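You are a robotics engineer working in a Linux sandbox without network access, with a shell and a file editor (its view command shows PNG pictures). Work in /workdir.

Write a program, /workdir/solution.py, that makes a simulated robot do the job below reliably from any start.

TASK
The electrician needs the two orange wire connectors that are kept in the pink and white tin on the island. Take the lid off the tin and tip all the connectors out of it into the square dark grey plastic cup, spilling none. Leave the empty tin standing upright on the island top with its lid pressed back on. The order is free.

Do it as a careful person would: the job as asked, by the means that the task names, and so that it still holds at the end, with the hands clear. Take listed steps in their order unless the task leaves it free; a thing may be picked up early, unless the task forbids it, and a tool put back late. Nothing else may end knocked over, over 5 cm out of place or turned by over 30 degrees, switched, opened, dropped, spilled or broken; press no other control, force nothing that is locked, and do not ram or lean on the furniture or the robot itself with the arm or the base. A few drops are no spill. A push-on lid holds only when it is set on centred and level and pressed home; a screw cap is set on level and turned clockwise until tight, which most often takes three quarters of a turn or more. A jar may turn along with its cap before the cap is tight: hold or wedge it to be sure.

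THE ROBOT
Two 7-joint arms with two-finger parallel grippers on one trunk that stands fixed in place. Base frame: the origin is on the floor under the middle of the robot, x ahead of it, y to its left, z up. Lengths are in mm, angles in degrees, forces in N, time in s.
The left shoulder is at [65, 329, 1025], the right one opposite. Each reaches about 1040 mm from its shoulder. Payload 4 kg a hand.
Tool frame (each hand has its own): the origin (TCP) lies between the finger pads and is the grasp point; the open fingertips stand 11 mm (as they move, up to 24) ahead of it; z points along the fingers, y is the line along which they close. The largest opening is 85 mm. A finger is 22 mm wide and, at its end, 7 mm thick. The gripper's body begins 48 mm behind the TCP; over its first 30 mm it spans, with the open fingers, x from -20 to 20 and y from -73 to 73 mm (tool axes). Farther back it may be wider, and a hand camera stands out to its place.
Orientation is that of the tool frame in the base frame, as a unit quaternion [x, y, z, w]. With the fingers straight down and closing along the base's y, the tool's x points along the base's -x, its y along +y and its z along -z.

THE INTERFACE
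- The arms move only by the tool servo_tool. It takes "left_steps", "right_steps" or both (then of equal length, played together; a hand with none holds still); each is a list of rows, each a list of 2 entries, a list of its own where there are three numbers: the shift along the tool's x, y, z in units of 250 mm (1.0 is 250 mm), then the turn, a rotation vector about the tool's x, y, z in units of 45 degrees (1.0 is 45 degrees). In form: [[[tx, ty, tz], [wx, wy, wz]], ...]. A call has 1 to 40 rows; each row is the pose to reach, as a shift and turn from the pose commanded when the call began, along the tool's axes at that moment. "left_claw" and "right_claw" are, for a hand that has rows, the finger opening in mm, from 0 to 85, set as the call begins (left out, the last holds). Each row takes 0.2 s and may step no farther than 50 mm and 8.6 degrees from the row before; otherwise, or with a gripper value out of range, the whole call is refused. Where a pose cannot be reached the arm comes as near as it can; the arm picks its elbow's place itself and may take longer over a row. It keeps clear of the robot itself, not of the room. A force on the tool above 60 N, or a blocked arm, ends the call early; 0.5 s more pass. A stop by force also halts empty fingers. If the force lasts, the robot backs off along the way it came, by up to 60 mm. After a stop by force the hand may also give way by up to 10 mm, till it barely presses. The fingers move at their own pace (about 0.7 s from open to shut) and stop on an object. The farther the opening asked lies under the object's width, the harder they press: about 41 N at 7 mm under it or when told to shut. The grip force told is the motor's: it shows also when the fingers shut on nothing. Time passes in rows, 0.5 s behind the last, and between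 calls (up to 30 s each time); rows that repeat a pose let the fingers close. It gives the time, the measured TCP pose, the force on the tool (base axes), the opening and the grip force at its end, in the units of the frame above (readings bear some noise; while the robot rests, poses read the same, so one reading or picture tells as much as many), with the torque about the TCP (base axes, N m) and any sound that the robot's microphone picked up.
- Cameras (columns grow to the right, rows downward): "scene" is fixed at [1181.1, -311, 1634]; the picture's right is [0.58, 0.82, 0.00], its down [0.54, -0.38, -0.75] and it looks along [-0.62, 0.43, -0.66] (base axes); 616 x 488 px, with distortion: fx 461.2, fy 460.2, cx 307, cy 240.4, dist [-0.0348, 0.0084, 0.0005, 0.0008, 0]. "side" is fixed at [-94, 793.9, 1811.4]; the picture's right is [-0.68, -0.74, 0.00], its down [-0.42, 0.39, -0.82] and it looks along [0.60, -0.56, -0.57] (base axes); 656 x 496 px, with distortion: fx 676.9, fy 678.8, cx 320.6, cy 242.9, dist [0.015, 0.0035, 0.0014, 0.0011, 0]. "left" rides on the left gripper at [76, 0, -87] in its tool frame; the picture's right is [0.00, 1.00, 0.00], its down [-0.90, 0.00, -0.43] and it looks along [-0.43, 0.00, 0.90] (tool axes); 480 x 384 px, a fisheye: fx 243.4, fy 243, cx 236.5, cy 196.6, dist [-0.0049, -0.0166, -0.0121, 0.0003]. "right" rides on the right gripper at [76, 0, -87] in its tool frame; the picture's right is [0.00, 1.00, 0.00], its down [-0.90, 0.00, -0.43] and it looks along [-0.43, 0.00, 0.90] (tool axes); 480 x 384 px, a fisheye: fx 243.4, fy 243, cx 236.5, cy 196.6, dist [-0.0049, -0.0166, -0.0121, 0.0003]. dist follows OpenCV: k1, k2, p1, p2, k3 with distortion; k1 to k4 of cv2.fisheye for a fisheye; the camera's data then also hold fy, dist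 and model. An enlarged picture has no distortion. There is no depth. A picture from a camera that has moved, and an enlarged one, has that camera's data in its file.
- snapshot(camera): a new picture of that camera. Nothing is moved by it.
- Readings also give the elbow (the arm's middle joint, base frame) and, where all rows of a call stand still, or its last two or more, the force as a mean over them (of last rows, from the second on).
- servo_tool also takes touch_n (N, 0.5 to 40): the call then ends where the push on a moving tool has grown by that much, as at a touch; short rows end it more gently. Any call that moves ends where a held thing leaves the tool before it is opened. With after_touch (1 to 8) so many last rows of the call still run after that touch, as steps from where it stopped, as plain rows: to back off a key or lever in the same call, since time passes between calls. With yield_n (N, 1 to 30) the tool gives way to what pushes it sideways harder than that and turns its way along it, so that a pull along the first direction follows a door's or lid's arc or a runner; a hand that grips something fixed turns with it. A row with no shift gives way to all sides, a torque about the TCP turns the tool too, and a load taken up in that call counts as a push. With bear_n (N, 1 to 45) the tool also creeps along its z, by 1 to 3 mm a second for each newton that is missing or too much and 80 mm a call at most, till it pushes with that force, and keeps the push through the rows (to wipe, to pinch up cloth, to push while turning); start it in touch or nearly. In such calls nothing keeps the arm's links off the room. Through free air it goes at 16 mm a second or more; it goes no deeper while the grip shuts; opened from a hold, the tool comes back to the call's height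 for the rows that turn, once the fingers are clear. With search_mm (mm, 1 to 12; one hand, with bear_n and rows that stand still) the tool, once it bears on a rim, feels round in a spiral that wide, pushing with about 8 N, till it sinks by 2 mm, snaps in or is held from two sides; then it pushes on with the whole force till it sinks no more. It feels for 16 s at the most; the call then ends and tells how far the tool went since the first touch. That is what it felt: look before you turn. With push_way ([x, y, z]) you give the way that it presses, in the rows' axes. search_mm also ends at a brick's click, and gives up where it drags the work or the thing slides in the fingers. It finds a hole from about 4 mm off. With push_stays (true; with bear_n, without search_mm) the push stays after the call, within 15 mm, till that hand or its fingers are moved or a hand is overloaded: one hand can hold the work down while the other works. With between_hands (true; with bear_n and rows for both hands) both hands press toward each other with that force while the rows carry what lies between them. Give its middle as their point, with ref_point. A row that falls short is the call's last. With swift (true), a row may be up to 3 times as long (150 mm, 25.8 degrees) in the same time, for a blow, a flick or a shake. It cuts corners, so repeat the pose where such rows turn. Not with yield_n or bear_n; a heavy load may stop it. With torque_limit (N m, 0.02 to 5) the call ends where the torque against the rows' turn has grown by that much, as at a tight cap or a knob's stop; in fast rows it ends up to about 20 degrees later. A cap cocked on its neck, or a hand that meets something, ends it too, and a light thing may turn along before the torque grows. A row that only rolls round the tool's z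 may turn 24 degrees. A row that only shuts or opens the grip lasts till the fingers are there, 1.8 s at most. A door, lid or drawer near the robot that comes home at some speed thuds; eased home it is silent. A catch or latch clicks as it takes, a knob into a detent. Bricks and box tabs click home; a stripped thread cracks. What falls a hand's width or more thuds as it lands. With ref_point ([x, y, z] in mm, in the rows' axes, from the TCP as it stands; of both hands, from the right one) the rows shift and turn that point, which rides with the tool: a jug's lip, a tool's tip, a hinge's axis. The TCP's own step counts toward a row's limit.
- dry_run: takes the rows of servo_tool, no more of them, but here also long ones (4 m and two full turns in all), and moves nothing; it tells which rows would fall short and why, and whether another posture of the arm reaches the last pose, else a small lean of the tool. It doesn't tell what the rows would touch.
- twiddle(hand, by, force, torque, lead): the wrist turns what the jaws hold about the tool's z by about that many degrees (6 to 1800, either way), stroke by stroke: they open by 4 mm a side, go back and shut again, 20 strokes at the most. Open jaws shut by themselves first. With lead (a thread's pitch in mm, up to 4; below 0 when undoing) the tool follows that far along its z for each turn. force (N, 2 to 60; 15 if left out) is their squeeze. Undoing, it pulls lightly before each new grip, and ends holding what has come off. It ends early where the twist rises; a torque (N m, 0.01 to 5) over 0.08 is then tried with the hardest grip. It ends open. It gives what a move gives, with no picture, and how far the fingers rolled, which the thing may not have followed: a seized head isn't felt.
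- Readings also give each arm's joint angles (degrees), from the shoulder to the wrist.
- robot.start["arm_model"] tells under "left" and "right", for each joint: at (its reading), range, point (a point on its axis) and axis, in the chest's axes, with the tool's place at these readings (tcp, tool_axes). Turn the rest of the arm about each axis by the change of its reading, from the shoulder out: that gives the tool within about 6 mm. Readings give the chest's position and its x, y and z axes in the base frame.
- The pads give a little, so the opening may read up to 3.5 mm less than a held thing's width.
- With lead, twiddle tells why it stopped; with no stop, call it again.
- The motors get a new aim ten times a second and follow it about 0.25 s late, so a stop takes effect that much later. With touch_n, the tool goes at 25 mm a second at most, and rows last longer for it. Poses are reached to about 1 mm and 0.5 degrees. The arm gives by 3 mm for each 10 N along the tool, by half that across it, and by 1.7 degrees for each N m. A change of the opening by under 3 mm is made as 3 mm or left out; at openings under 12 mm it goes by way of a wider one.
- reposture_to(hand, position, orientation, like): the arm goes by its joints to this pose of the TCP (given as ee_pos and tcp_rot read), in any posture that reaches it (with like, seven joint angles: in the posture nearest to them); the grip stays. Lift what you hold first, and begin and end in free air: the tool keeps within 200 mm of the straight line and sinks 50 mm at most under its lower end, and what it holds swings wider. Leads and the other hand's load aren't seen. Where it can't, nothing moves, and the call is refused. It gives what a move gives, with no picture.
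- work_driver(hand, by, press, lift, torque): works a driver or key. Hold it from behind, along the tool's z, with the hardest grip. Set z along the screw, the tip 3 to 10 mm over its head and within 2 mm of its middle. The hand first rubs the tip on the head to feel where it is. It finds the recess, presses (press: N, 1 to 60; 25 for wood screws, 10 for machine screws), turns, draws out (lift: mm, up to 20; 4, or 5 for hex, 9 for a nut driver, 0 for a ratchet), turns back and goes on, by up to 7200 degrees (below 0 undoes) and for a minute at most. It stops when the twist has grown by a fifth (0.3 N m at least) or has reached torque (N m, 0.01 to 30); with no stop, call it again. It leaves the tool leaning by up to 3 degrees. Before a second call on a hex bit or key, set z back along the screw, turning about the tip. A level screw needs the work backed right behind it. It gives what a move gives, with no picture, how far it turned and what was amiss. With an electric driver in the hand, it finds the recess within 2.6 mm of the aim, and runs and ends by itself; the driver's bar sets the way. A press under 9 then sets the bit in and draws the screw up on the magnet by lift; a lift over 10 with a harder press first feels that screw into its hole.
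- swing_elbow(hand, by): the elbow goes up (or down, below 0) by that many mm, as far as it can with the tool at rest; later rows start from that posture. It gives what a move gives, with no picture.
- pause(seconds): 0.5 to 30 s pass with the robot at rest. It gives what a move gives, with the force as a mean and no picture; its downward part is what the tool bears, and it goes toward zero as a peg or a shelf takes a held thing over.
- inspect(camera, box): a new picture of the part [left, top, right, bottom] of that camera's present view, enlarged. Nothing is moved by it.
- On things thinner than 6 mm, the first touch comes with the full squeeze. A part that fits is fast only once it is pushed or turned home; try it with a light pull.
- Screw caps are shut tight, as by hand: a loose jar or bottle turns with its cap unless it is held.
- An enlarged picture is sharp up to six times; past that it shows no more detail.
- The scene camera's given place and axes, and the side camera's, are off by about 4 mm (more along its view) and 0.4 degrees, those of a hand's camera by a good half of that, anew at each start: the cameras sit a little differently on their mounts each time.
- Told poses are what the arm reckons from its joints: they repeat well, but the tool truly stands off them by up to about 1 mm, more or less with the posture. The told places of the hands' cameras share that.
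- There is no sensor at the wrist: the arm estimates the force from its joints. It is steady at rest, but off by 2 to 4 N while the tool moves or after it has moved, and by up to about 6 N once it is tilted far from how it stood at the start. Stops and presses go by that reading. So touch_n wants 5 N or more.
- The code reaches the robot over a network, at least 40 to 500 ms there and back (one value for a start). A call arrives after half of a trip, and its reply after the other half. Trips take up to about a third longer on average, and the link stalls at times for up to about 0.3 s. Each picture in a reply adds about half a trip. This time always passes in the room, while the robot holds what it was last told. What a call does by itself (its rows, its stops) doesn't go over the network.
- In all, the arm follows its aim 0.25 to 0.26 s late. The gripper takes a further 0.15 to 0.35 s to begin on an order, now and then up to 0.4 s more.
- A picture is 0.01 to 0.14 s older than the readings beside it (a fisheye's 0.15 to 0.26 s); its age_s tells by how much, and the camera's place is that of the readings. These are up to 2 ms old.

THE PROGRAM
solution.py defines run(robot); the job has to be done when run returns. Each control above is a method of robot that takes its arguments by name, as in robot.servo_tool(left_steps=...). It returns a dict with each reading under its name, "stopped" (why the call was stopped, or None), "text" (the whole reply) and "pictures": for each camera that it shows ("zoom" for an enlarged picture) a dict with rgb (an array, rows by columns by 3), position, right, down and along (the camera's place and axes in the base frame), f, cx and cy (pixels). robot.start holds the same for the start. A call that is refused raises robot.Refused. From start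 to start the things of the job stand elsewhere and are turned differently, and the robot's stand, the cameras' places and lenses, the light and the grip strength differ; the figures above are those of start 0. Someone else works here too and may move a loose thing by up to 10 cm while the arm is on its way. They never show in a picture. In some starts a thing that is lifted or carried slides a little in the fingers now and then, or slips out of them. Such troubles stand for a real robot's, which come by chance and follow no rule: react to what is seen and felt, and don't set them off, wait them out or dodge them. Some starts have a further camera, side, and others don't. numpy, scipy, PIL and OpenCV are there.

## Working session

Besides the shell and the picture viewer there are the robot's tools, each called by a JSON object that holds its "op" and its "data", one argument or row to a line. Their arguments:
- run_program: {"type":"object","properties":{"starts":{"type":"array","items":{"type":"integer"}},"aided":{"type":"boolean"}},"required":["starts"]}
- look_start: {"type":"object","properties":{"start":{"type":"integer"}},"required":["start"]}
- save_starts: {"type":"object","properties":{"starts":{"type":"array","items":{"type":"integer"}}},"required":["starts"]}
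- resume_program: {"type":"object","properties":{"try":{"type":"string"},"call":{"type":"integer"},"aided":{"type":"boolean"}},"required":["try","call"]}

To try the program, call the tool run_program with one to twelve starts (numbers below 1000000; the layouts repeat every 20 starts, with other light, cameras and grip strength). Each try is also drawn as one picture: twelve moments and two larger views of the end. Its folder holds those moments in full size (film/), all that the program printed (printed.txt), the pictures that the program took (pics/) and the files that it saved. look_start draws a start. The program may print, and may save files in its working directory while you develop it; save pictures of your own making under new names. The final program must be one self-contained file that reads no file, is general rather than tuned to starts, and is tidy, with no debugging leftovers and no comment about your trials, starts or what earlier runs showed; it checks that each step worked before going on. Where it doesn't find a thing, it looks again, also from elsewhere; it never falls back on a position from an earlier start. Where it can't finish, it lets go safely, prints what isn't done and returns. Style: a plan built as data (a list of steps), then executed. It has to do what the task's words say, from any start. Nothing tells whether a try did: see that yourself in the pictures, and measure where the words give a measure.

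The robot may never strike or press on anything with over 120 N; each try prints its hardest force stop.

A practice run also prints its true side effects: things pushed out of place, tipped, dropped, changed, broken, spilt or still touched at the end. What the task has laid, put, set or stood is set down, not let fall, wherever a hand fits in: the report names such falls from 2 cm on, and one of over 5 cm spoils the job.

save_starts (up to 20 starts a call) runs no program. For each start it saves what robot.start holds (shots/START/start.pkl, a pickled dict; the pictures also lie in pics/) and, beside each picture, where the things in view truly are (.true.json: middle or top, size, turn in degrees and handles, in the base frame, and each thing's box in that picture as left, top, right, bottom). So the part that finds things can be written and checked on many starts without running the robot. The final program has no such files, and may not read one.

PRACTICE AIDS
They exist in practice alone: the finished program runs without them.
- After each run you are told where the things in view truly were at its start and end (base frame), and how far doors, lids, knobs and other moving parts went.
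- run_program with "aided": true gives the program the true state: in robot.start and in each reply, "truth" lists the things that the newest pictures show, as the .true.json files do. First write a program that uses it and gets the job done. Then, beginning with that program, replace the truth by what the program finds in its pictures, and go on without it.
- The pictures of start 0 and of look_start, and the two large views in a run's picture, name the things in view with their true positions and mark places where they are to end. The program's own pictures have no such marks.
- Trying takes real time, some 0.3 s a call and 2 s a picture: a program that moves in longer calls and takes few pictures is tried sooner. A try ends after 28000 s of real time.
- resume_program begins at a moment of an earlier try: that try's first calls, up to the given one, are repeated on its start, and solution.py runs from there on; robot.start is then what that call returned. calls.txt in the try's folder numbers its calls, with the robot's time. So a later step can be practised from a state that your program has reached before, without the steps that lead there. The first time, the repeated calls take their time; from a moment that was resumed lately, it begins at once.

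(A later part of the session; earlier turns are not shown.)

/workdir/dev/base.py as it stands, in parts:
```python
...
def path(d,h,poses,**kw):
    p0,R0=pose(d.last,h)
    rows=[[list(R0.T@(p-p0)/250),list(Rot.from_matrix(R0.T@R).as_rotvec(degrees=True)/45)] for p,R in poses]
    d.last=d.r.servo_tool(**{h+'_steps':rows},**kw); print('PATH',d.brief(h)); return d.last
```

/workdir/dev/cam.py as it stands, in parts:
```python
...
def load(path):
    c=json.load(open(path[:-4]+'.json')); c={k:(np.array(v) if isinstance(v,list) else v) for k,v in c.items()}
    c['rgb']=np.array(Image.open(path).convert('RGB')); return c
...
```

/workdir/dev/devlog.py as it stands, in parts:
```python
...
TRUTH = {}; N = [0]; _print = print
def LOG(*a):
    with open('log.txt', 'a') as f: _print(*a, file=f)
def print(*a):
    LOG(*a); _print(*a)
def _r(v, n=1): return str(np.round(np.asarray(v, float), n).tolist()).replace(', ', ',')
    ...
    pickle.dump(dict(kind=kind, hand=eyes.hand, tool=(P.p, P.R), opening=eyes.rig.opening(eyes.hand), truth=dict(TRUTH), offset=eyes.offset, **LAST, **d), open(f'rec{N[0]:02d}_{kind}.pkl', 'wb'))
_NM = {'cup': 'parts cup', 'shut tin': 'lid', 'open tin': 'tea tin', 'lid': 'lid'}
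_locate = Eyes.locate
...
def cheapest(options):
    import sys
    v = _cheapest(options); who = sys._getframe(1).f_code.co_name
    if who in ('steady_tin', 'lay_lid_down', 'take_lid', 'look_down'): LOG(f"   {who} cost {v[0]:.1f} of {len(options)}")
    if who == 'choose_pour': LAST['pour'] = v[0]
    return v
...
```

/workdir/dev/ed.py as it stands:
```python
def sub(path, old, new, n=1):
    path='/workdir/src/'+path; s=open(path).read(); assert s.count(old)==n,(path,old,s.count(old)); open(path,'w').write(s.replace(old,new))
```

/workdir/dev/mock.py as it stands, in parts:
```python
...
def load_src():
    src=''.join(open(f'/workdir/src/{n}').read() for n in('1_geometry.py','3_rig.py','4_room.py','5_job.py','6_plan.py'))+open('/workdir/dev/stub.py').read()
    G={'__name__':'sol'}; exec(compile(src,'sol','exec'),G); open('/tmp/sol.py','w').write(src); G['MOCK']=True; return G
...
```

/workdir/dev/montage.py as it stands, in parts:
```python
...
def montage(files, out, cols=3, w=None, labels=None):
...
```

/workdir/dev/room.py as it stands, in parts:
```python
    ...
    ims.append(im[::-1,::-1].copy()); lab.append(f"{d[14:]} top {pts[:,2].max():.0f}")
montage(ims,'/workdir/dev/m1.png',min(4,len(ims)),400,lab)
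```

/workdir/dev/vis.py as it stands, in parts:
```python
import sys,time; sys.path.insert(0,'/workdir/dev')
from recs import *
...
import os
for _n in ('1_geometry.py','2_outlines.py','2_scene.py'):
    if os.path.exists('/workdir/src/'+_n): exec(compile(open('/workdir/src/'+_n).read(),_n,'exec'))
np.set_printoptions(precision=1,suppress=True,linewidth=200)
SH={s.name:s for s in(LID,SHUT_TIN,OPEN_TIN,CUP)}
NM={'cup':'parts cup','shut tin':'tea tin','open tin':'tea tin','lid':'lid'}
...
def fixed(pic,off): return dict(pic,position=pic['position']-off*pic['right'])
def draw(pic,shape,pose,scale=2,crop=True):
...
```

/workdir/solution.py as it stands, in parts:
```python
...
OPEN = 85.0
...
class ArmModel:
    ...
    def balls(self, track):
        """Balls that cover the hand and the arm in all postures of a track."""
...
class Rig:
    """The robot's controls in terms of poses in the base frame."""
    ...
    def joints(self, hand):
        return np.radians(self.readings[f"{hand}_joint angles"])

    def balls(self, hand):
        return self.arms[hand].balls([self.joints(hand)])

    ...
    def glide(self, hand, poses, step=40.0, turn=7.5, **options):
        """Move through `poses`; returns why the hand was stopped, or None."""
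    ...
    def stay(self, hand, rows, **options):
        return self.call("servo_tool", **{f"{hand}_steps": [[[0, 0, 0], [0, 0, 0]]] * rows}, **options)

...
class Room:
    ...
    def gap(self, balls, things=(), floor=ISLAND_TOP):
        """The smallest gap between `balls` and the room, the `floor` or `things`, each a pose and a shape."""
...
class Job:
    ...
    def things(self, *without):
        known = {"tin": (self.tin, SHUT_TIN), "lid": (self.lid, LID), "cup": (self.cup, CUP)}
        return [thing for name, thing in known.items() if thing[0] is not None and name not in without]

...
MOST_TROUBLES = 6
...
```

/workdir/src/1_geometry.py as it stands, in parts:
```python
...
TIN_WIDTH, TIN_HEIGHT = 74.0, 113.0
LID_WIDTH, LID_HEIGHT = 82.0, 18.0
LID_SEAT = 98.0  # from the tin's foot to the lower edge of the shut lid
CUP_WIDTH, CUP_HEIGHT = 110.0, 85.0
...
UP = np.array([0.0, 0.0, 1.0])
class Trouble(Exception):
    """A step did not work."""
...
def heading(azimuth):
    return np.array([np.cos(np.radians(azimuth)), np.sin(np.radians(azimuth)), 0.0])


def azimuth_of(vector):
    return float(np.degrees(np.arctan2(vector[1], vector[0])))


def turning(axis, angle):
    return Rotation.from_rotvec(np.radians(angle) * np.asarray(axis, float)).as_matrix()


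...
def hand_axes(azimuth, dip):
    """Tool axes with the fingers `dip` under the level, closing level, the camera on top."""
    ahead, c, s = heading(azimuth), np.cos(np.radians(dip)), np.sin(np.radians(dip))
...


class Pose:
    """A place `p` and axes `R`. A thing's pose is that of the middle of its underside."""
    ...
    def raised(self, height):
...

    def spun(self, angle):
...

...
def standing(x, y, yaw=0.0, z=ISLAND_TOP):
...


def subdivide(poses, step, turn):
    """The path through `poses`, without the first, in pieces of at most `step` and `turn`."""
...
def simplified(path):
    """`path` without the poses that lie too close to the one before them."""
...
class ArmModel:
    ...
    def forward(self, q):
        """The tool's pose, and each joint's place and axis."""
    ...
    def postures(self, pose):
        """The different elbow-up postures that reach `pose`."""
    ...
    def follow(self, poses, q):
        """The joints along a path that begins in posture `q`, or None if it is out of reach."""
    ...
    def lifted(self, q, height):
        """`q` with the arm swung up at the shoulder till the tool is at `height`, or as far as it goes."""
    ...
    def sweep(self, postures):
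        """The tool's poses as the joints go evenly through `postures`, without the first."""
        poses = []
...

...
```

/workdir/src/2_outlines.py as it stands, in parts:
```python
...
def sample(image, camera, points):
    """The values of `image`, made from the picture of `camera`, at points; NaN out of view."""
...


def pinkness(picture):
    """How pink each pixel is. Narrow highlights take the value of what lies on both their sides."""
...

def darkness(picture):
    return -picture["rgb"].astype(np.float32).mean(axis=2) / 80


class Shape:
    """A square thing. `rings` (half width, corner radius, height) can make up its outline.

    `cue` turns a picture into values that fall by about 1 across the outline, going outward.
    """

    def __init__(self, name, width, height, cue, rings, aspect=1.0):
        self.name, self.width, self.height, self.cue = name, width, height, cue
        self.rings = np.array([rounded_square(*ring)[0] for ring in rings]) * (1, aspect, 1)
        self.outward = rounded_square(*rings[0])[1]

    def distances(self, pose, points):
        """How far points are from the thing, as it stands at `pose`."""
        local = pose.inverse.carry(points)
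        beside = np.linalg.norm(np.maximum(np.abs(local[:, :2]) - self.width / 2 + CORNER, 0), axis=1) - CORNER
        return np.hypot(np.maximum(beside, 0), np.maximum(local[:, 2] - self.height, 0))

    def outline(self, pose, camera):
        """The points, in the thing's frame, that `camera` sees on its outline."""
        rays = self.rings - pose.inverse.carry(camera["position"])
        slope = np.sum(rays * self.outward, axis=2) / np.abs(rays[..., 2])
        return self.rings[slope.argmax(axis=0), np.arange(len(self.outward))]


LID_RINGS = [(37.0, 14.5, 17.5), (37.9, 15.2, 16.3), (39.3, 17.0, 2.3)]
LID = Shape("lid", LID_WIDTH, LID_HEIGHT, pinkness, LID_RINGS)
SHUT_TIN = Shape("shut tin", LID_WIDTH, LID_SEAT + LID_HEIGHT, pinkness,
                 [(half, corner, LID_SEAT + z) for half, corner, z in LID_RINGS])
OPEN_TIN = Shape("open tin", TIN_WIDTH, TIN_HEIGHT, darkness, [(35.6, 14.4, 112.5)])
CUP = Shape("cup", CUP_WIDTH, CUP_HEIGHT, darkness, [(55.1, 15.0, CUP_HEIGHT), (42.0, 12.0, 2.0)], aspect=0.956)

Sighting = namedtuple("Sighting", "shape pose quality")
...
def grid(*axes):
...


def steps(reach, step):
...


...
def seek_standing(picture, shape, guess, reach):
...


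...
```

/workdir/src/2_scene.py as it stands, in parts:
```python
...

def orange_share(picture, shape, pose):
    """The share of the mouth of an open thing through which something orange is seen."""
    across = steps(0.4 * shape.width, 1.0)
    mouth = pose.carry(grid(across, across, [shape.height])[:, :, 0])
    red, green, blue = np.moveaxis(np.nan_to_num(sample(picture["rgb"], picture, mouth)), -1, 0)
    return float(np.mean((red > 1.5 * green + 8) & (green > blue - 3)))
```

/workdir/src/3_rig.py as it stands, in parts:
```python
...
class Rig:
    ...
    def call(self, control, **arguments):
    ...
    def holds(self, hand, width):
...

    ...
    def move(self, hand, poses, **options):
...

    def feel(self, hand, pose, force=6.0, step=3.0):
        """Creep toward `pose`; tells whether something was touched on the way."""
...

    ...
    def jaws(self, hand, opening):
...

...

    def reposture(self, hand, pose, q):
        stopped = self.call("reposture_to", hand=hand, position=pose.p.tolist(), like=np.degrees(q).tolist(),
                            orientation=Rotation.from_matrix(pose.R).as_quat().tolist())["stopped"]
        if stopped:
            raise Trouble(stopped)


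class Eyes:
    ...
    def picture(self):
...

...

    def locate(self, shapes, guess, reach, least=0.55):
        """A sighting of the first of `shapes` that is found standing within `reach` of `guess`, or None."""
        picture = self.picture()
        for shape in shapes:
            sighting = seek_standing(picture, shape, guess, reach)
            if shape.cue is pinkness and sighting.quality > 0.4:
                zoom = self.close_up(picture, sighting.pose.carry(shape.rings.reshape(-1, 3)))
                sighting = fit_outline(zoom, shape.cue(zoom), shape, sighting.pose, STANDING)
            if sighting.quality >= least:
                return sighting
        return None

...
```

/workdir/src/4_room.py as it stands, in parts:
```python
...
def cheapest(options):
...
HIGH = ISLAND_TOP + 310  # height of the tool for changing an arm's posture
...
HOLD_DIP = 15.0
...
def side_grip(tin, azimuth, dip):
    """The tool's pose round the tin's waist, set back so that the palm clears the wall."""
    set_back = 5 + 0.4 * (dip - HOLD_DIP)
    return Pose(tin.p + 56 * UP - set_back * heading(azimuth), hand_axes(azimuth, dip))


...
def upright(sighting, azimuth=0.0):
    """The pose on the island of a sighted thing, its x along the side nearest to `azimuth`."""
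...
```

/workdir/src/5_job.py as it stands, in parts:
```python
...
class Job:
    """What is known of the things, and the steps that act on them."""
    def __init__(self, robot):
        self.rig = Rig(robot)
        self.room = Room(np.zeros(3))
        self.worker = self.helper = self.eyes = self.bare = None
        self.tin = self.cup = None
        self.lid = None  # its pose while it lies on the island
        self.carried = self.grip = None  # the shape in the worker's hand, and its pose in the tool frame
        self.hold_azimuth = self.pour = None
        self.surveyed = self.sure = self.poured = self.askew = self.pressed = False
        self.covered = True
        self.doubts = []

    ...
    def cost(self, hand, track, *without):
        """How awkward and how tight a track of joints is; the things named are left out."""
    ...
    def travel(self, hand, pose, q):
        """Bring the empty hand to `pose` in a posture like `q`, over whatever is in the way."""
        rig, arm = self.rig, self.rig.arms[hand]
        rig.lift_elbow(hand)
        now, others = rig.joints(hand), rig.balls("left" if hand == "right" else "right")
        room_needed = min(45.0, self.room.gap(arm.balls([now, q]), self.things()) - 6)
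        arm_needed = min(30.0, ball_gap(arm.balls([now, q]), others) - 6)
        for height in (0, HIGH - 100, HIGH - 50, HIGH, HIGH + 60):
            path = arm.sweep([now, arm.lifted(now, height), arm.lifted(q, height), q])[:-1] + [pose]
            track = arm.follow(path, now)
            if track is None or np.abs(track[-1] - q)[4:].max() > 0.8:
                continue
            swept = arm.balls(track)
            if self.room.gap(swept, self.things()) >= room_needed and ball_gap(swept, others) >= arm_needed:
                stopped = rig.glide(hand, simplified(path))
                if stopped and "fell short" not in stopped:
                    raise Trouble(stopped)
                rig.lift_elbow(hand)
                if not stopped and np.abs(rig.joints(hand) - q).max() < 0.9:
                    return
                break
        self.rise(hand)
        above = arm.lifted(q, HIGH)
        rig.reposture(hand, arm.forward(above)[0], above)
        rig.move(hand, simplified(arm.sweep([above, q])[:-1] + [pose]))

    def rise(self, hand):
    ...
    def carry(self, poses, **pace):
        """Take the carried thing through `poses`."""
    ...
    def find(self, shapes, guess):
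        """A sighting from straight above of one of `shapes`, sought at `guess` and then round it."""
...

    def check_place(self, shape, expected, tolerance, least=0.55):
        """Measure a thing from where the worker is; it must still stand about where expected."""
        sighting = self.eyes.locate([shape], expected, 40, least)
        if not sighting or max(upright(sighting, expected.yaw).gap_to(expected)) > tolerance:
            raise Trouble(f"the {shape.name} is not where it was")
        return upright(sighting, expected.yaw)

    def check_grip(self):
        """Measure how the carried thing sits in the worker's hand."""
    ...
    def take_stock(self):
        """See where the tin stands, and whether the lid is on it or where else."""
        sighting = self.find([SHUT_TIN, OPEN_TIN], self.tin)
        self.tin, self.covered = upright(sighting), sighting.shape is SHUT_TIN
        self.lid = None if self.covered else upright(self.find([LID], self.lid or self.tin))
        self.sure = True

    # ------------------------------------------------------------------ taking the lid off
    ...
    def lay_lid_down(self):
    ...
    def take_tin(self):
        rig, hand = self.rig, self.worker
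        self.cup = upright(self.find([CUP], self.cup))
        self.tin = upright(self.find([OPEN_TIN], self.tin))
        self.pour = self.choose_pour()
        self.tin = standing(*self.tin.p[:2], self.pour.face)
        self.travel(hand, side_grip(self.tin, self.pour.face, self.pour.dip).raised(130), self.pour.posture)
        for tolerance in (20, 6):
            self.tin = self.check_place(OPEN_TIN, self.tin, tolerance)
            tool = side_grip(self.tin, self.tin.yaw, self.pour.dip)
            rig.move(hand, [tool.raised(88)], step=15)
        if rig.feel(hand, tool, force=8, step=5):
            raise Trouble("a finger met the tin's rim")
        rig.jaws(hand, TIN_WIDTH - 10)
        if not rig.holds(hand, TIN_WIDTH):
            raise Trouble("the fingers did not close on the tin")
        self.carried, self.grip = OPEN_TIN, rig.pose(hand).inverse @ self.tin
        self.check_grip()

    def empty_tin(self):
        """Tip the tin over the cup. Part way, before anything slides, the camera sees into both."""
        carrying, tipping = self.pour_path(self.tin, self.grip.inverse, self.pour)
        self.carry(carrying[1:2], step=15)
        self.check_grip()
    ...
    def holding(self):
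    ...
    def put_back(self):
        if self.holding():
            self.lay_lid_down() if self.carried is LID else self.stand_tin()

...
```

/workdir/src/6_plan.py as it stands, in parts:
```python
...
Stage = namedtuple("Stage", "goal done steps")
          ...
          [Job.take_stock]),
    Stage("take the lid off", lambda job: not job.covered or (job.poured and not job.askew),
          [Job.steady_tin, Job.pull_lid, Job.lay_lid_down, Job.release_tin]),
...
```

```bash
cd /workdir/dev; cp -r ../src /tmp/src_013; cat > /tmp/e1.py <<'E'
import sys; sys.path.insert(0,'/workdir/dev')
from ed import sub
# --- shapes
sub('2_outlines.py','''def darkness(picture):''','''def pink_hulls(picture):
    """1 within the hull of each pink patch, so that the white panels count as part of the label."""
    hulls = np.zeros(picture["rgb"].shape[:2], np.float32)
    for patch in cv2.findContours(np.uint8(pinkness(picture) > 0.4), cv2.RETR_EXTERNAL, cv2.CHAIN_APPROX_SIMPLE)[0]:
        cv2.fillConvexPoly(hulls, cv2.convexHull(patch), 1.0)
    return hulls


def darkness(picture):''')
sub('2_outlines.py','''    `cue` turns a picture into values that fall by about 1 across the outline, going outward.
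    """

    def __init__(self, name, width, height, cue, rings, aspect=1.0):
        self.name, self.width, self.height, self.cue = name, width, height, cue
''','''    `cue` turns a picture into values that fall by about 1 across the outline, going outward.
    The thing counts as seen where the share `least` of its outline is found.
    """

    def __init__(self, name, width, height, cue, least, rings, aspect=1.0):
        self.name, self.width, self.height, self.cue, self.least = name, width, height, cue, least
''')
sub('2_outlines.py','''LID_HEIGHT, pinkness, LID_RINGS)''','''LID_HEIGHT, pinkness, 0.7, LID_RINGS)''')
sub('2_outlines.py','''LID_SEAT + LID_HEIGHT, pinkness,
''','''LID_SEAT + LID_HEIGHT, pinkness, 0.75,
''')
sub('2_outlines.py','''TIN_HEIGHT, darkness, [(35.6, 14.4, 112.5)])
CUP = Shape("cup", CUP_WIDTH, CUP_HEIGHT, darkness, [(55.1, 15.0, CUP_HEIGHT), (42.0, 12.0, 2.0)], aspect=0.956)
''','''TIN_HEIGHT, darkness, 0.55, [(35.6, 14.4, 112.5)])
FALLEN_TIN = Shape("fallen tin", TIN_HEIGHT, TIN_WIDTH, pink_hulls, 0.6, [(44.5, 2.0, 68.0), (44.5, 2.0, 10.0)], 0.8)
CUP = Shape("cup", CUP_WIDTH, CUP_HEIGHT, darkness, 0.55, [(55.1, 15.0, CUP_HEIGHT), (42.0, 12.0, 2.0)], 0.956)
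''')
sub('1_geometry.py','''LID_WIDTH, LID_HEIGHT =''','''LABEL_MIDDLE = 48.0  # above the tin's foot
LID_WIDTH, LID_HEIGHT =''')
sub('2_scene.py','''def orange_share(''','''def fallen_pose(picture, label):
    """The pose of the tin that lies with its `label` there. The pink is paler toward the mouth."""
    top = grid(steps(44, 1.0), steps(30, 1.0), [TIN_WIDTH])[:, :, 0]
    pink = sample(pinkness(picture), picture, label.carry(top)) > 0.8
    red, _, blue = sample(picture["rgb"], picture, label.carry(top))[pink].T
    mouth = label.yaw + (0 if np.cov(top[pink, 0], blue / red)[0, 1] > 0 else 180)
    foot = standing(*label.p[:2], mouth) @ Pose((-LABEL_MIDDLE, 0, TIN_WIDTH / 2))
    return foot @ Pose(np.zeros(3), turning((0, 1, 0), 90))


def orange_share(''')
# --- rig
sub('3_rig.py','''    def locate(self, shapes, guess, reach, least=0.55):''','''    def locate(self, shapes, guess, reach, least=None):''')
sub('3_rig.py','''if sighting.quality >= least:''','''if sighting.quality >= (least or shape.least):''')
sub('3_rig.py','''    def reposture(self, hand, pose, q):
        stopped = self.call("reposture_to", hand=hand, position=pose.p.tolist(), like=np.degrees(q).tolist(),
                            orientation=Rotation.from_matrix(pose.R).as_quat().tolist())["stopped"]
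''','''    def reposture(self, hand, q):
        pose = self.arms[hand].forward(q)[0]
        stopped = self.call("reposture_to", hand=hand, position=pose.p.tolist(), like=np.degrees(q).tolist(),
                            orientation=Rotation.from_matrix(pose.R).as_quat().tolist())["stopped"]
''')
sub('4_room.py','''    """The tool's pose round the tin's waist, set back so that the palm clears the wall."""
    set_back = 5 + 0.4 * (dip - HOLD_DIP)
    return Pose(tin.p + 56 * UP - set_back * heading(azimuth), hand_axes(azimuth, dip))
''','''    """The tool's pose round the tin's waist, with the palm clear of the wall and the wrist of the island."""
    set_back, height = 5 + 0.4 * (dip - HOLD_DIP), 56 + 1.5 * max(0.0, HOLD_DIP - dip)
    return Pose(tin.p + height * UP - set_back * heading(azimuth), hand_axes(azimuth, dip))
''')
# --- job
sub('5_job.py','''        above = arm.lifted(q, HIGH)
        rig.reposture(hand, arm.forward(above)[0], above)
        rig.move(hand, simplified(arm.sweep([above, q])[:-1] + [pose]))
''','''        above = via = arm.lifted(q, HIGH)
        try:
            rig.reposture(hand, via)
        except Trouble:
            via = np.r_[now[0], above[1:]]  # the same posture, but on the side where the arm now is
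            rig.reposture(hand, via)
        rig.move(hand, simplified(arm.sweep([via, above, q])[:-1] + [pose]))
''')
sub('5_job.py','''tolerance, least=0.55):''','''tolerance, least=None):''')
sub('5_job.py','''        self.lid = None  # its pose''','''        self.fallen = None  # the tin's pose while it lies on its side
        self.lid = None  # its pose''')
sub('5_job.py','''        """See where the tin stands, and whether the lid is on it or where else."""
        sighting = self.find([SHUT_TIN, OPEN_TIN], self.tin)
        self.tin, self.covered = upright(sighting), sighting.shape is SHUT_TIN
        self.lid = None if self.covered else upright(self.find([LID], self.lid or self.tin))
        self.sure = True
''','''        """See where the tin stands or lies, and whether the lid is on it or where else."""
        sighting = self.find([SHUT_TIN, OPEN_TIN, FALLEN_TIN], self.tin)
        self.covered = sighting.shape is SHUT_TIN
        self.fallen = fallen_pose(self.eyes.picture(), sighting.pose) if sighting.shape is FALLEN_TIN else None
        self.tin = self.tin if self.fallen else upright(sighting)
        self.lid = None if self.covered else upright(self.find([LID], self.lid or self.tin))
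        self.sure = True

    # ------------------------------------------------------------------ after a fall

    def right_tin(self):
        """Take the fallen tin from above and turn it upright over the place where it stood."""
        rig, hand, arm = self.rig, self.worker, self.rig.arms[self.worker]
        options = [(np.inf, None, None, None)]
        for dip in (25.0, 12.0, 0.0):
            grip = standing(0, 0).inverse @ side_grip(standing(0, 0), 0.0, dip)
            lying = self.fallen @ grip
            for q, face, height in product(arm.postures(lying), range(0, 360, 90), (130, 220)):
                home = self.tin.spun(face) @ grip
                way = [lying, lying.raised(height), home.raised(height), home]
                track = arm.follow(subdivide(way, 45, 8), q)
                if track is not None:
                    options.append((self.cost(hand, track, "tin") + height / 45 - dip / 10, way, track[2], face))
        _, way, q, face = cheapest(options)
        if way is None:
            raise Trouble("the fallen tin is out of reach")
        self.tin = self.tin.spun(face)
        self.travel(hand, way[0].raised(130), q)
        rig.move(hand, [way[0].raised(65)], step=20)
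        self.grip_tin(self.fallen, way[0])
        rig.move(hand, way[1:3], step=20, turn=5)
        self.fallen = None
        self.check_grip()
''')
sub('5_job.py','''            rig.move(hand, [tool.raised(88)], step=15)
        if rig.feel(hand, tool, force=8, step=5):
            raise Trouble("a finger met the tin's rim")
        rig.jaws(hand, TIN_WIDTH - 10)
        if not rig.holds(hand, TIN_WIDTH):
            raise Trouble("the fingers did not close on the tin")
        self.carried, self.grip = OPEN_TIN, rig.pose(hand).inverse @ self.tin
        self.check_grip()
''','''            rig.move(hand, [tool.raised(88)], step=15)
        self.grip_tin(self.tin, tool)

    def grip_tin(self, tin, tool):
        rig, hand = self.rig, self.worker
        if rig.feel(hand, tool, force=8, step=5):
            raise Trouble("a finger met the tin")
        rig.jaws(hand, TIN_WIDTH - 10)
        if not rig.holds(hand, TIN_WIDTH):
            raise Trouble("the fingers did not close on the tin")
        self.carried, self.grip = OPEN_TIN, rig.pose(hand).inverse @ tin
        self.check_grip()
''')
sub('5_job.py','''        if self.holding():
            self.lay_lid_down() if''','''        if self.holding() and not self.fallen:
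            self.lay_lid_down() if''')
sub('6_plan.py','''    Stage("take the lid off"''','''    Stage("stand the fallen tin up", lambda job: not job.fallen,
          [Job.right_tin, Job.stand_tin, Job.take_stock]),
    Stage("take the lid off"''')
E
python /tmp/e1.py; sed -i "s/def locate(self, shapes, guess, reach, least=0.55)/def locate(self, shapes, guess, reach, least=None)/; s/'open tin': 'tea tin', /'open tin': 'tea tin', 'fallen tin': 'tea tin', /; s/'take_lid', 'look_down')/'take_lid', 'look_down', 'right_tin')/" devlog.py
sed -i "s/(LID,SHUT_TIN,OPEN_TIN,CUP)/(LID,SHUT_TIN,OPEN_TIN,CUP,FALLEN_TIN)/" vis.py
cat >> devlog.py <<'E'
_fallen_pose = fallen_pose
def fallen_pose(picture, label):
    v = _fallen_pose(picture, label); N[0] += 1
    pickle.dump(dict(kind='fallen', pic=picture, label=(label.p, label.R), truth=dict(TRUTH)), open(f'rec{N[0]:02d}_fallen.pkl', 'wb'))
    LOG(f"   rec{N[0]} fallen_pose centre={_r(v.carry(56.5 * UP))} mouth={azimuth_of(v.R[:, 2]):.1f}"); return v
E
cat > t22.py <<'E'
from vis import *
ims=[];lab=[]
for n in (17,18,19):
    r=pickle.load(open(f'/workdir/runs/013_start123/rec{n}_locate.pkl','rb')); pic=fixed(r['pic'],r['offset'])
    s=seek_standing(pic,FALLEN_TIN,Pose(*r['guess']),140); f=fallen_pose(pic,s.pose)
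    print(s.quality,s.pose.p,s.pose.yaw,f.carry(56.5*UP),azimuth_of(f.R[:,2]),f.R[:,0])
    ims.append(draw(pic,FALLEN_TIN,s.pose,3)); ims.append(np.repeat(np.uint8(pink_hulls(pic)*255)[...,None],3,2)); lab+=[str(n),'']
montage(ims,'/workdir/dev/m1.png',4,300,lab)
E
python t22.py; cat ../build.sh
```

```text
0.55 [672.8 195.8 892.5] 136.52443616513983 [679. 190. 927.] -43.475563834860175 [ 0. -0. -1.]
0.7 [670.  195.2 889.2] 135.92021700415825 [676.1 189.3 927. ] -44.079782995841775 [ 0. -0. -1.]
0.65 [671.5 196.4 890.5] -43.827004008061216 [677.6 190.5 927. ] -43.82700400806122 [ 0. -0. -1.]
#!/bin/sh
cd /workdir
case "$1" in
 log) cat src/[1-6]_*.py dev/devlog.py > solution.py;;
 *) cat src/[1-6]_*.py > solution.py;;
esac
```

View /workdir/dev/m1.png

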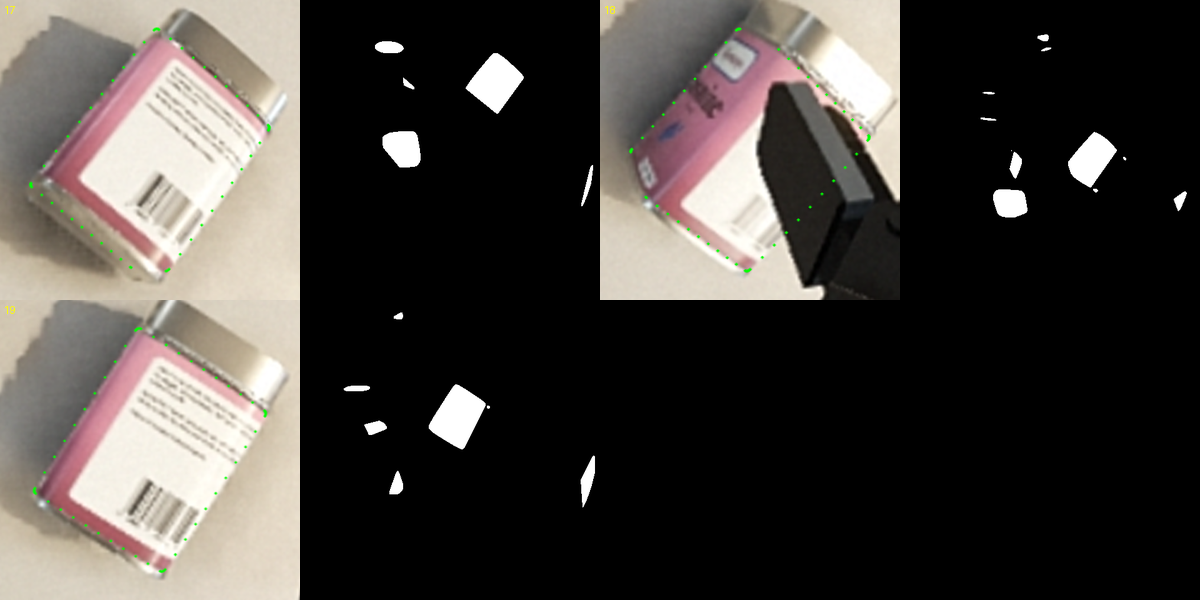

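```bash
cd /workdir; cat > dev/drop.py <<'E'

# ================================================================ development: let the tin fall over, to try the recovery
import sys as _sys
DROPS = [3]; MOST_TROUBLES = 9; _rng = np.random.default_rng()
_feel = Rig.feel
def feel(self, hand, pose, **k):
    fr = _sys._getframe(1)
    if fr.f_code.co_name == 'stand_tin' and DROPS[0] > 0 and fr.f_locals['self'].poured:
        job = fr.f_locals['self']; DROPS[0] -= 1
        az = _rng.uniform(0, 360); mid = job.tin.raised(56 + 70)
        for _ in range(30):
            az = _rng.uniform(0, 360)
            T = Pose(mid.p, turning(heading(az + 90), 50) @ mid.R) @ Pose((0, 0, -56))
            tool = T @ job.grip.inverse
            tr = self.arms[hand].follow(subdivide([self.pose(hand), tool], 40, 8), self.joints(hand))
            if tr is not None and job.room.gap(self.arms[hand].balls(tr), job.things('tin')) > 10: break
        LOG(f'DROP toward {az:.0f}')
        self.glide(hand, [tool]); self.jaws(hand, OPEN); self.stay(hand, 5)
        raise Trouble('let fall for a test')
    return _feel(self, hand, pose, **k)
Rig.feel = feel
FALLEN_TIN.least = 0.45
E
cat > build.sh <<'E'
#!/bin/sh
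cd /workdir
case "$1" in
 log) cat src/[1-6]_*.py dev/devlog.py $2 > solution.py;;
 *) cat src/[1-6]_*.py > solution.py;;
esac
E
cd dev; python - <<'E'
from ed import sub
sub('2_outlines.py','[(44.5, 2.0, 68.0), (44.5, 2.0, 10.0)], 0.8)','[(44.0, 2.0, 68.0)], 0.8)')
sub('2_outlines.py','pinkness(picture) > 0.4)','pinkness(picture) > 0.3)')
E
python t22.py; cd ..; ./build.sh log dev/drop.py; python -c "import solution"
```

```text
0.8 [670.7 197.  893.3] 136.87009380642786 [676.9 191.2 927. ] -43.12990619357214 [ 0. -0. -1.]
0.5833333333333334 [672.8 197.6 894. ] 135.4034496453607 [678.9 191.6 927. ] -44.596550354639305 [ 0. -0. -1.]
0.7333333333333333 [670.4 196.6 893. ] -43.02487948340765 [676.6 190.8 927. ] -43.02487948340766 [ 0. -0. -1.]
```

{"op": "run_program", "data": {
  "starts": [122,128,130,134,127],
  "aided": true
}}

```text
start 122: the program ran to its end; ended at 397 s after 227 calls; force stops 0; side effects: tea tin tipped; picture: runs/014_start122/film.png
truly, at the start (base frame, mm): tea tin middle [572.0, 160.0, 946.0], turned 90.0 degrees; parts cup middle [804.0, 39.0, 932.0], turned 48.0 degrees; island top top [1000.0, -50.0, 890.0], turned 90.0 degrees; lid middle [572.0, 160.0, 997.0], turned 90.0 degrees; fitting list middle [575.0, -145.0, 893.0], its own corners [[662.0, 8.0, 893.0], [448.0, -22.0, 893.0], [487.0, -298.0, 893.0], [701.0, -268.0, 893.0]], 100% lying open; clipboard middle [577.0, -163.0, 896.0], turned -172.0 degrees
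truly, at the end (base frame, mm): tea tin middle [727.0, 159.0, 927.0], turned 91.0 degrees; parts cup middle [804.0, 40.0, 932.0], turned 48.0 degrees; wire connector middle [795.0, 64.0, 900.0], turned -124.0 degrees; island top top [1000.0, -50.0, 890.0], turned 90.0 degrees; lid middle [543.0, 419.0, 899.0], turned 90.0 degrees; glue bottle middle [688.0, 378.0, 982.0], turned 55.0 degrees; first clipboard clip middle [597.0, -304.0, 908.0], turned to -0.0 degrees (shut 0.0, open 30.0); clipboard middle [577.0, -163.0, 896.0], turned -172.0 degrees; fitting list middle [575.0, -145.0, 893.0], its own corners [[663.0, 7.0, 893.0], [449.0, -22.0, 893.0], [487.0, -298.0, 893.0], [701.0, -269.0, 893.0]], 100% lying open; tape measure middle [793.0, 389.0, 929.0], turned 80.0 degrees; red tape measure hook middle [797.0, 410.0, 901.0], slid to -0.0 (shut 0.0, open 75.0)
truly, parts that move: first clipboard clip turns from 0 (shut) to 30 (open) degrees: -0 at the start, -0 to -0 on the way, -0 at the end; red tape measure hook slides from 0 (shut) to 75 (open) mm: -0 at the start, -0 to -0 on the way, -0 at the end; island pan unit upper drawer slides from 0 (shut) to 454 (open) mm: 0 at the start, 0 to 0 on the way, 0 at the end; island pan unit centre drawer slides from 0 (shut) to 454 (open) mm: 0 at the start, 0 to 0 on the way, 0 at the end; island linen unit upper drawer slides from 0 (shut) to 454 (open) mm: 0 at the start, 0 to 0 on the way, 0 at the end; yellow tape measure hook slides from 0 (shut) to 75 (open) mm: -0 at the start, -0 to -0 on the way, -0 at the end; island cutlery unit upper drawer slides from 0 (shut) to 454 (open) mm: 0 at the start, 0 to 0 on the way, 0 at the end
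Could not tip the connectors into the cup: let fall for a test
Could not stand the fallen tin up: let fall for a test
Could not stand the fallen tin up: the fallen tin is out of reach
Could not stand the fallen tin up: the fallen tin is out of reach
Could not stand the fallen tin up: the fallen tin is out of reach
Could not stand the fallen tin up: the fallen tin is out of reach
Could not stand the fallen tin up: the fallen tin is out of reach
Could not stand the fallen tin up: the fallen tin is out of reach
Could not stand the fallen tin up: the fallen tin is out of reach
Could not stand the fallen tin up: the fallen tin is out of reach
Not done: find the tin and its lid; stand the fallen tin up; set the lid on the empty tin; press the lid home

start 128: the program ran to its end; ended at 254 s after 139 calls; force stops 0; side effects: none; picture: runs/014_start128/film.png
truly, at the start (base frame, mm): tea tin middle [579.0, 210.0, 946.0], turned 90.0 degrees; parts cup middle [742.0, 154.0, 932.0], turned -112.0 degrees; island top top [1000.0, 0.0, 890.0], turned 90.0 degrees; lid middle [579.0, 210.0, 997.0], turned 90.0 degrees; fitting list middle [575.0, -95.0, 893.0], its own corners [[662.0, 58.0, 893.0], [448.0, 28.0, 893.0], [487.0, -248.0, 893.0], [701.0, -218.0, 893.0]], 100% lying open; clipboard middle [577.0, -113.0, 896.0], turned -172.0 degrees; first clipboard clip middle [597.0, -254.0, 908.0], turned to -0.0 degrees (shut 0.0, open 30.0)
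truly, at the end (base frame, mm): tea tin middle [621.0, 258.0, 946.0], turned 71.0 degrees; parts cup middle [742.0, 154.0, 932.0], turned -112.0 degrees; wire connector middle [764.0, 112.0, 900.0], turned -47.0 degrees; wire connector middle [736.0, 186.0, 900.0], turned 69.0 degrees; island top top [1000.0, 0.0, 890.0], turned 90.0 degrees; lid middle [621.0, 258.0, 997.0], turned 71.0 degrees; glue bottle middle [688.0, 427.0, 982.0], turned 55.0 degrees; first clipboard clip middle [597.0, -254.0, 908.0], turned to -0.0 degrees (shut 0.0, open 30.0); tape measure middle [793.0, 439.0, 929.0], turned 80.0 degrees; clipboard middle [577.0, -113.0, 896.0], turned -172.0 degrees; fitting list middle [575.0, -95.0, 893.0], its own corners [[662.0, 58.0, 893.0], [448.0, 28.0, 893.0], [487.0, -248.0, 893.0], [701.0, -218.0, 893.0]], 100% lying open; red tape measure hook middle [797.0, 460.0, 901.0], slid to -0.0 (shut 0.0, open 75.0); island pan unit upper drawer middle [648.0, 272.0, 775.0], slid to 0.0 (shut 0.0, open 454.0)
truly, parts that move: first clipboard clip turns from 0 (shut) to 30 (open) degrees: -0 at the start, -0 to -0 on the way, -0 at the end; red tape measure hook slides from 0 (shut) to 75 (open) mm: -0 at the start, -0 to -0 on the way, -0 at the end; island pan unit upper drawer slides from 0 (shut) to 454 (open) mm: 0 at the start, 0 to 0 on the way, 0 at the end; yellow tape measure hook slides from 0 (shut) to 75 (open) mm: -0 at the start, -0 to -0 on the way, -0 at the end; island pan unit centre drawer slides from 0 (shut) to 454 (open) mm: 0 at the start, 0 to 0 on the way, 0 at the end; island linen unit upper drawer slides from 0 (shut) to 454 (open) mm: 0 at the start, 0 to 0 on the way, 0 at the end
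Could not tip the connectors into the cup: let fall for a test
Done: the connectors are in the cup and the empty tin stands shut.

start 130: the program ran to its end; ended at 503 s after 264 calls; force stops 0; side effects: tea tin tipped; picture: runs/014_start130/film.png
truly, at the start (base frame, mm): tea tin middle [565.0, 160.0, 946.0], turned 90.0 degrees; parts cup middle [722.0, 237.0, 932.0], turned 46.0 degrees; island top top [1000.0, -50.0, 890.0], turned 90.0 degrees; lid middle [565.0, 160.0, 997.0], turned 90.0 degrees; fitting list middle [575.0, -145.0, 893.0], its own corners [[662.0, 8.0, 893.0], [448.0, -22.0, 893.0], [487.0, -298.0, 893.0], [701.0, -268.0, 893.0]], 100% lying open; clipboard middle [577.0, -163.0, 896.0], turned -172.0 degrees; first clipboard clip middle [597.0, -304.0, 908.0], turned to -0.0 degrees (shut 0.0, open 30.0)
truly, at the end (base frame, mm): tea tin middle [301.0, 94.0, 37.0], turned 91.0 degrees; parts cup middle [737.0, 258.0, 932.0], turned 28.0 degrees; wire connector middle [725.0, 277.0, 900.0], turned -75.0 degrees; wire connector middle [733.0, 265.0, 900.0], turned 105.0 degrees; island top top [1000.0, -50.0, 890.0], turned 90.0 degrees; first clipboard clip middle [597.0, -304.0, 908.0], turned to -0.0 degrees (shut 0.0, open 30.0); fitting list middle [575.0, -145.0, 893.0], its own corners [[662.0, 8.0, 893.0], [448.0, -22.0, 893.0], [487.0, -298.0, 893.0], [701.0, -268.0, 893.0]], 100% lying open; clipboard middle [577.0, -163.0, 896.0], turned -172.0 degrees; glue bottle middle [688.0, 378.0, 982.0], turned 55.0 degrees; lid middle [536.0, 372.0, 899.0], turned 90.0 degrees
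truly, parts that move: first clipboard clip turns from 0 (shut) to 30 (open) degrees: -0 at the start, -0 to -0 on the way, -0 at the end; red tape measure hook slides from 0 (shut) to 75 (open) mm: -0 at the start, -0 to -0 on the way, -0 at the end; island pan unit upper drawer slides from 0 (shut) to 454 (open) mm: 0 at the start, 0 to 0 on the way, -0 at the end; island pan unit centre drawer slides from 0 (shut) to 454 (open) mm: 0 at the start, 0 to 0 on the way, 0 at the end
Could not tip the connectors into the cup: let fall for a test
Could not stand the fallen tin up: let fall for a test
Could not find the tin and its lid: the shut tin was not found
Could not find the tin and its lid: the shut tin was not found
Could not find the tin and its lid: the shut tin was not found
Could not find the tin and its lid: the shut tin was not found
Could not find the tin and its lid: the shut tin was not found
Could not find the tin and its lid: the shut tin was not found
Could not find the tin and its lid: the shut tin was not found
Could not find the tin and its lid: the shut tin was not found
Not done: find the tin and its lid; set the lid on the empty tin; press the lid home

start 134: the program ran to its end; ended at 489 s after 348 calls; force stops 0; side effects: tea tin tipped; picture: runs/014_start134/film.png
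truly, at the start (base frame, mm): tea tin middle [630.0, 110.0, 946.0], turned 90.0 degrees; parts cup middle [818.0, 194.0, 932.0], turned 120.0 degrees; island top top [1000.0, -50.0, 890.0], turned 90.0 degrees; lid middle [630.0, 110.0, 997.0], turned 90.0 degrees; fitting list middle [575.0, -145.0, 893.0], its own corners [[662.0, 8.0, 893.0], [448.0, -22.0, 893.0], [487.0, -298.0, 893.0], [701.0, -268.0, 893.0]], 100% lying open; clipboard middle [577.0, -163.0, 896.0], turned -172.0 degrees
truly, at the end (base frame, mm): tea tin middle [726.0, -52.0, 929.0], turned -114.0 degrees; parts cup middle [818.0, 194.0, 932.0], turned 120.0 degrees; wire connector middle [816.0, 174.0, 900.0], turned -91.0 degrees; wire connector middle [835.0, 177.0, 900.0], turned -174.0 degrees; island top top [1000.0, -50.0, 890.0], turned 90.0 degrees; lid middle [550.0, 292.0, 899.0], turned 91.0 degrees; glue bottle middle [688.0, 377.0, 982.0], turned 55.0 degrees; first clipboard clip middle [597.0, -304.0, 908.0], turned to -0.0 degrees (shut 0.0, open 30.0); clipboard middle [577.0, -163.0, 896.0], turned -172.0 degrees; fitting list middle [574.0, -145.0, 893.0], its own corners [[661.0, 8.0, 893.0], [447.0, -23.0, 893.0], [487.0, -299.0, 893.0], [701.0, -268.0, 893.0]], 100% lying open; tape measure middle [793.0, 389.0, 929.0], turned 80.0 degrees
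truly, parts that move: first clipboard clip turns from 0 (shut) to 30 (open) degrees: -0 at the start, -0 to -0 on the way, -0 at the end; island pan unit upper drawer slides from 0 (shut) to 454 (open) mm: 0 at the start, 0 to 0 on the way, 0 at the end; island pan unit centre drawer slides from 0 (shut) to 454 (open) mm: 0 at the start, 0 to 0 on the way, 0 at the end; yellow tape measure hook slides from 0 (shut) to 75 (open) mm: -0 at the start, -0 to -0 on the way, -0 at the end
Could not tip the connectors into the cup: let fall for a test
Could not stand the fallen tin up: the fallen tin is out of reach
Could not stand the fallen tin up: the fallen tin is out of reach
Could not stand the fallen tin up: the fallen tin is out of reach
Could not stand the fallen tin up: the fallen tin is out of reach
Could not stand the fallen tin up: the fallen tin is out of reach
Could not stand the fallen tin up: the fallen tin is out of reach
Could not stand the fallen tin up: the fallen tin is out of reach
Could not stand the fallen tin up: the fallen tin is out of reach
Could not stand the fallen tin up: the fallen tin is out of reach
Not done: find the tin and its lid; stand the fallen tin up; set the lid on the empty tin; press the lid home

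start 127: the program ran to its end; ended at 385 s after 196 calls; force stops 0; side effects: none; picture: runs/014_start127/film.png
truly, at the start (base frame, mm): tea tin middle [573.0, -277.0, 946.0], turned 45.0 degrees; parts cup middle [723.0, -514.0, 932.0], turned -8.0 degrees; island top top [742.0, -743.0, 890.0], turned 45.0 degrees; fitting list middle [375.0, -509.0, 893.0], its own corners [[545.0, -463.0, 893.0], [372.0, -333.0, 893.0], [204.0, -555.0, 893.0], [377.0, -685.0, 893.0]], 100% lying open; clipboard middle [364.0, -523.0, 896.0], turned 143.0 degrees; lid middle [573.0, -277.0, 997.0], turned 45.0 degrees; first clipboard clip middle [278.0, -637.0, 908.0], turned to -0.0 degrees (shut 0.0, open 30.0)
truly, at the end (base frame, mm): tea tin middle [518.0, -293.0, 946.0], turned 27.0 degrees; parts cup middle [723.0, -514.0, 932.0], turned -8.0 degrees; wire connector middle [732.0, -542.0, 900.0], turned -47.0 degrees; island top top [742.0, -743.0, 890.0], turned 45.0 degrees; lid middle [518.0, -293.0, 997.0], turned 27.0 degrees; fitting list middle [374.0, -509.0, 893.0], its own corners [[545.0, -463.0, 893.0], [372.0, -333.0, 893.0], [204.0, -555.0, 893.0], [377.0, -685.0, 893.0]], 100% lying open; clipboard middle [364.0, -523.0, 896.0], turned 143.0 degrees; glue bottle middle [824.0, -220.0, 982.0], turned 10.0 degrees
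truly, parts that move: first clipboard clip turns from 0 (shut) to 30 (open) degrees: -0 at the start, -0 to -0 on the way, -0 at the end; red tape measure hook slides from 0 (shut) to 75 (open) mm: -0 at the start, -0 to -0 on the way, -0 at the end; island pan unit upper drawer slides from 0 (shut) to 454 (open) mm: 0 at the start, 0 to 0 on the way, 0 at the end; island pan unit centre drawer slides from 0 (shut) to 454 (open) mm: 0 at the start, 0 to 0 on the way, 0 at the end; yellow tape measure hook slides from 0 (shut) to 75 (open) mm: -0 at the start, -0 to -0 on the way, -0 at the end; island cutlery unit upper drawer slides from 0 (shut) to 454 (open) mm: 0 at the start, 0 to 0 on the way, 0 at the end
Could not tip the connectors into the cup: let fall for a test
Could not stand the fallen tin up: let fall for a test
Could not stand the fallen tin up: let fall for a test
Done: the connectors are in the cup and the empty tin stands shut.
```

```bash
cd /workdir; for r in 122 128 130 134 127; do echo == $r; grep -E "DROP|fallen|right_tin|Could|in_hand|STEP stand" runs/014_start$r/log.txt | sed -n '/DROP/,$p' | uniq | head -24 | cut -c1-170; done
```

```text
== 122
DROP toward 308
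Could not tip the connectors into the cup: let fall for a test
   rec18 locate fallen tin: [561.2,66.0,890.5] y-83.7 q=0.62 moved=[-10.9,-92.2] err=[1.2,11.0] -0.7
   rec19 locate fallen tin: [560.8,65.2,894.3] y-83.1 q=0.90 moved=[-0.4,-0.8] err=[0.8,10.2] -0.1
   rec20 fallen_pose centre=[561.8,56.7,927.0] mouth=-83.1
STEP right_tin cpu=19
   right_tin cost 5.7 of 9
   rec22 in_hand open tin: change=[4.7,-0.6,0.4] [0.0,-0.9,0.1] tool_in_thing=[-7.0,0.3,60.3]
   rec23 in_hand open tin: change=[-0.9,-0.1,-0.0] [-0.0,0.4,0.0] tool_in_thing=[-6.5,0.4,60.3]
STEP stand_tin cpu=20
DROP toward 188
Could not stand the fallen tin up: let fall for a test
   rec24 locate fallen tin: [717.1,160.1,892.5] y-179.3 q=0.85 moved=[145.0,1.9] err=[-9.9,1.1] -0.3
   rec25 locate fallen tin: [718.7,160.2,892.8] y1.7 q=0.78 moved=[1.6,0.0] err=[-8.3,1.2] 0.7
   rec26 fallen_pose centre=[727.2,160.4,927.0] mouth=1.7
STEP right_tin cpu=23
   right_tin cost inf of 1
Could not stand the fallen tin up: the fallen tin is out of reach
   rec28 locate fallen tin: [717.2,161.0,892.7] y-178.8 q=0.77 moved=[145.1,2.8] err=[-9.8,2.0] 0.2
   rec29 locate fallen tin: [719.4,160.1,891.4] y1.3 q=0.85 moved=[2.2,-1.0] err=[-7.6,1.1] 0.3
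   rec30 fallen_pose centre=[727.9,160.2,927.0] mouth=1.3
STEP right_tin cpu=25
   right_tin cost inf of 1
Could not stand the fallen tin up: the fallen tin is out of reach
== 128
DROP toward 162
Could not tip the connectors into the cup: let fall for a test
   rec23 in_hand lid: change=[0.3,-1.5,-3.5] [0.1,-0.1,-0.0] tool_in_thing=[-0.8,1.0,15.9]
   rec24 in_hand lid: change=[-0.3,-0.3,0.0] [0.1,-0.1,-0.1] tool_in_thing=[-0.6,1.3,15.9]
   rec25 in_hand lid: change=[0.2,0.6,-0.3] [0.1,-0.1,-0.0] tool_in_thing=[-0.7,0.7,16.2]
== 130
DROP toward 318
Could not tip the connectors into the cup: let fall for a test
   rec18 locate fallen tin: [632.8,171.8,891.3] y-6.8 q=0.85 moved=[68.0,10.6] err=[-9.2,0.8] 0.2
   rec19 locate fallen tin: [633.1,172.3,891.8] y-7.5 q=0.70 moved=[0.3,0.5] err=[-8.9,1.3] -0.5
   rec20 fallen_pose centre=[641.5,171.2,927.0] mouth=-7.5
STEP right_tin cpu=19
   right_tin cost 75.2 of 3
   rec22 in_hand open tin: change=[0.8,1.1,0.3] [-0.1,0.5,0.0] tool_in_thing=[-0.6,-0.5,78.1]
   rec23 in_hand open tin: change=[0.8,-0.8,0.3] [0.1,-0.6,-0.1] tool_in_thing=[-0.6,0.5,77.9]
STEP stand_tin cpu=20
DROP toward 299
Could not stand the fallen tin up: let fall for a test
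Could not find the tin and its lid: the shut tin was not found
== 134
DROP toward 61
Could not tip the connectors into the cup: let fall for a test
   rec23 locate fallen tin: [721.2,-45.8,894.7] y-24.0 q=0.70 moved=[43.6,-15.5] err=[-4.8,6.2] -0.0
   rec24 locate fallen tin: [721.4,-46.4,894.4] y-23.9 q=0.60 moved=[0.2,-0.7] err=[-4.6,5.6] 0.1
   rec25 fallen_pose centre=[729.1,-49.9,927.0] mouth=-23.9
STEP right_tin cpu=23
   right_tin cost inf of 1
Could not stand the fallen tin up: the fallen tin is out of reach
   rec32 locate fallen tin: [721.5,-46.4,893.8] y-24.3 q=0.67 moved=[43.9,-16.1] err=[-4.5,5.6] -0.3
   rec33 locate fallen tin: [721.5,-46.7,893.7] y-24.1 q=0.60 moved=[-0.0,-0.3] err=[-4.5,5.3] -0.1
   rec34 fallen_pose centre=[729.3,-50.1,927.0] mouth=-24.1
STEP right_tin cpu=30
   right_tin cost inf of 1
Could not stand the fallen tin up: the fallen tin is out of reach
   rec42 locate fallen tin: [721.7,-44.9,895.7] y-24.6 q=0.60 moved=[3.8,-17.7] err=[-4.3,7.1] -0.6
   rec43 fallen_pose centre=[729.4,-48.4,927.0] mouth=-24.6
STEP right_tin cpu=36
   right_tin cost inf of 1
Could not stand the fallen tin up: the fallen tin is out of reach
   rec51 locate fallen tin: [721.4,-46.1,893.1] y-24.5 q=0.53 moved=[3.3,-18.2] err=[-4.6,5.9] -0.5
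   rec52 fallen_pose centre=[729.1,-49.6,927.0] mouth=-24.5
STEP right_tin cpu=43
   right_tin cost inf of 1
Could not stand the fallen tin up: the fallen tin is out of reach
== 127
DROP toward 64
Could not tip the connectors into the cup: let fall for a test
   rec18 locate fallen tin: [601.7,-242.6,891.9] y60.2 q=0.78 moved=[30.1,37.2] err=[-4.3,-7.6] 0.2
   rec19 locate fallen tin: [602.1,-242.9,894.8] y-120.4 q=0.98 moved=[0.5,-0.3] err=[-3.9,-7.9] -0.4
   rec20 fallen_pose centre=[606.4,-235.5,927.0] mouth=59.6
STEP right_tin cpu=19
   right_tin cost 7.6 of 7
   rec22 in_hand open tin: change=[1.1,0.6,0.7] [-0.0,0.1,-0.0] tool_in_thing=[-5.1,-0.8,59.1]
   rec23 in_hand open tin: change=[-1.0,-2.7,0.1] [0.0,-0.1,0.1] tool_in_thing=[-3.9,1.9,59.1]
STEP stand_tin cpu=19
DROP toward 327
Could not stand the fallen tin up: let fall for a test
   rec24 locate fallen tin: [527.4,-389.5,893.2] y-65.4 q=0.52 moved=[-44.2,-109.7] err=[-1.6,9.5] -0.4
   rec25 locate fallen tin: [526.2,-392.3,891.2] y-63.8 q=0.78 moved=[-1.2,-2.7] err=[-2.8,6.7] 1.2
   rec26 fallen_pose centre=[530.0,-399.9,927.0] mouth=-63.8
STEP right_tin cpu=22
   right_tin cost 0.8 of 13
   rec28 in_hand open tin: change=[1.9,-2.8,-0.7] [0.2,-1.3,-0.1] tool_in_thing=[-9.9,2.7,56.6]
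   rec29 in_hand open tin: change=[-2.6,0.0,-0.4] [0.1,0.2,0.1] tool_in_thing=[-7.5,2.8,57.0]
STEP stand_tin cpu=23
DROP toward 63
Could not stand the fallen tin up: let fall for a test
   rec35 in_hand lid: change=[0.8,-0.2,-0.9] [0.0,-0.5,0.0] tool_in_thing=[-1.1,0.1,14.1]
   rec36 in_hand lid: change=[0.1,0.5,0.6] [0.1,-0.4,0.0] tool_in_thing=[-1.1,-0.4,13.6]
```

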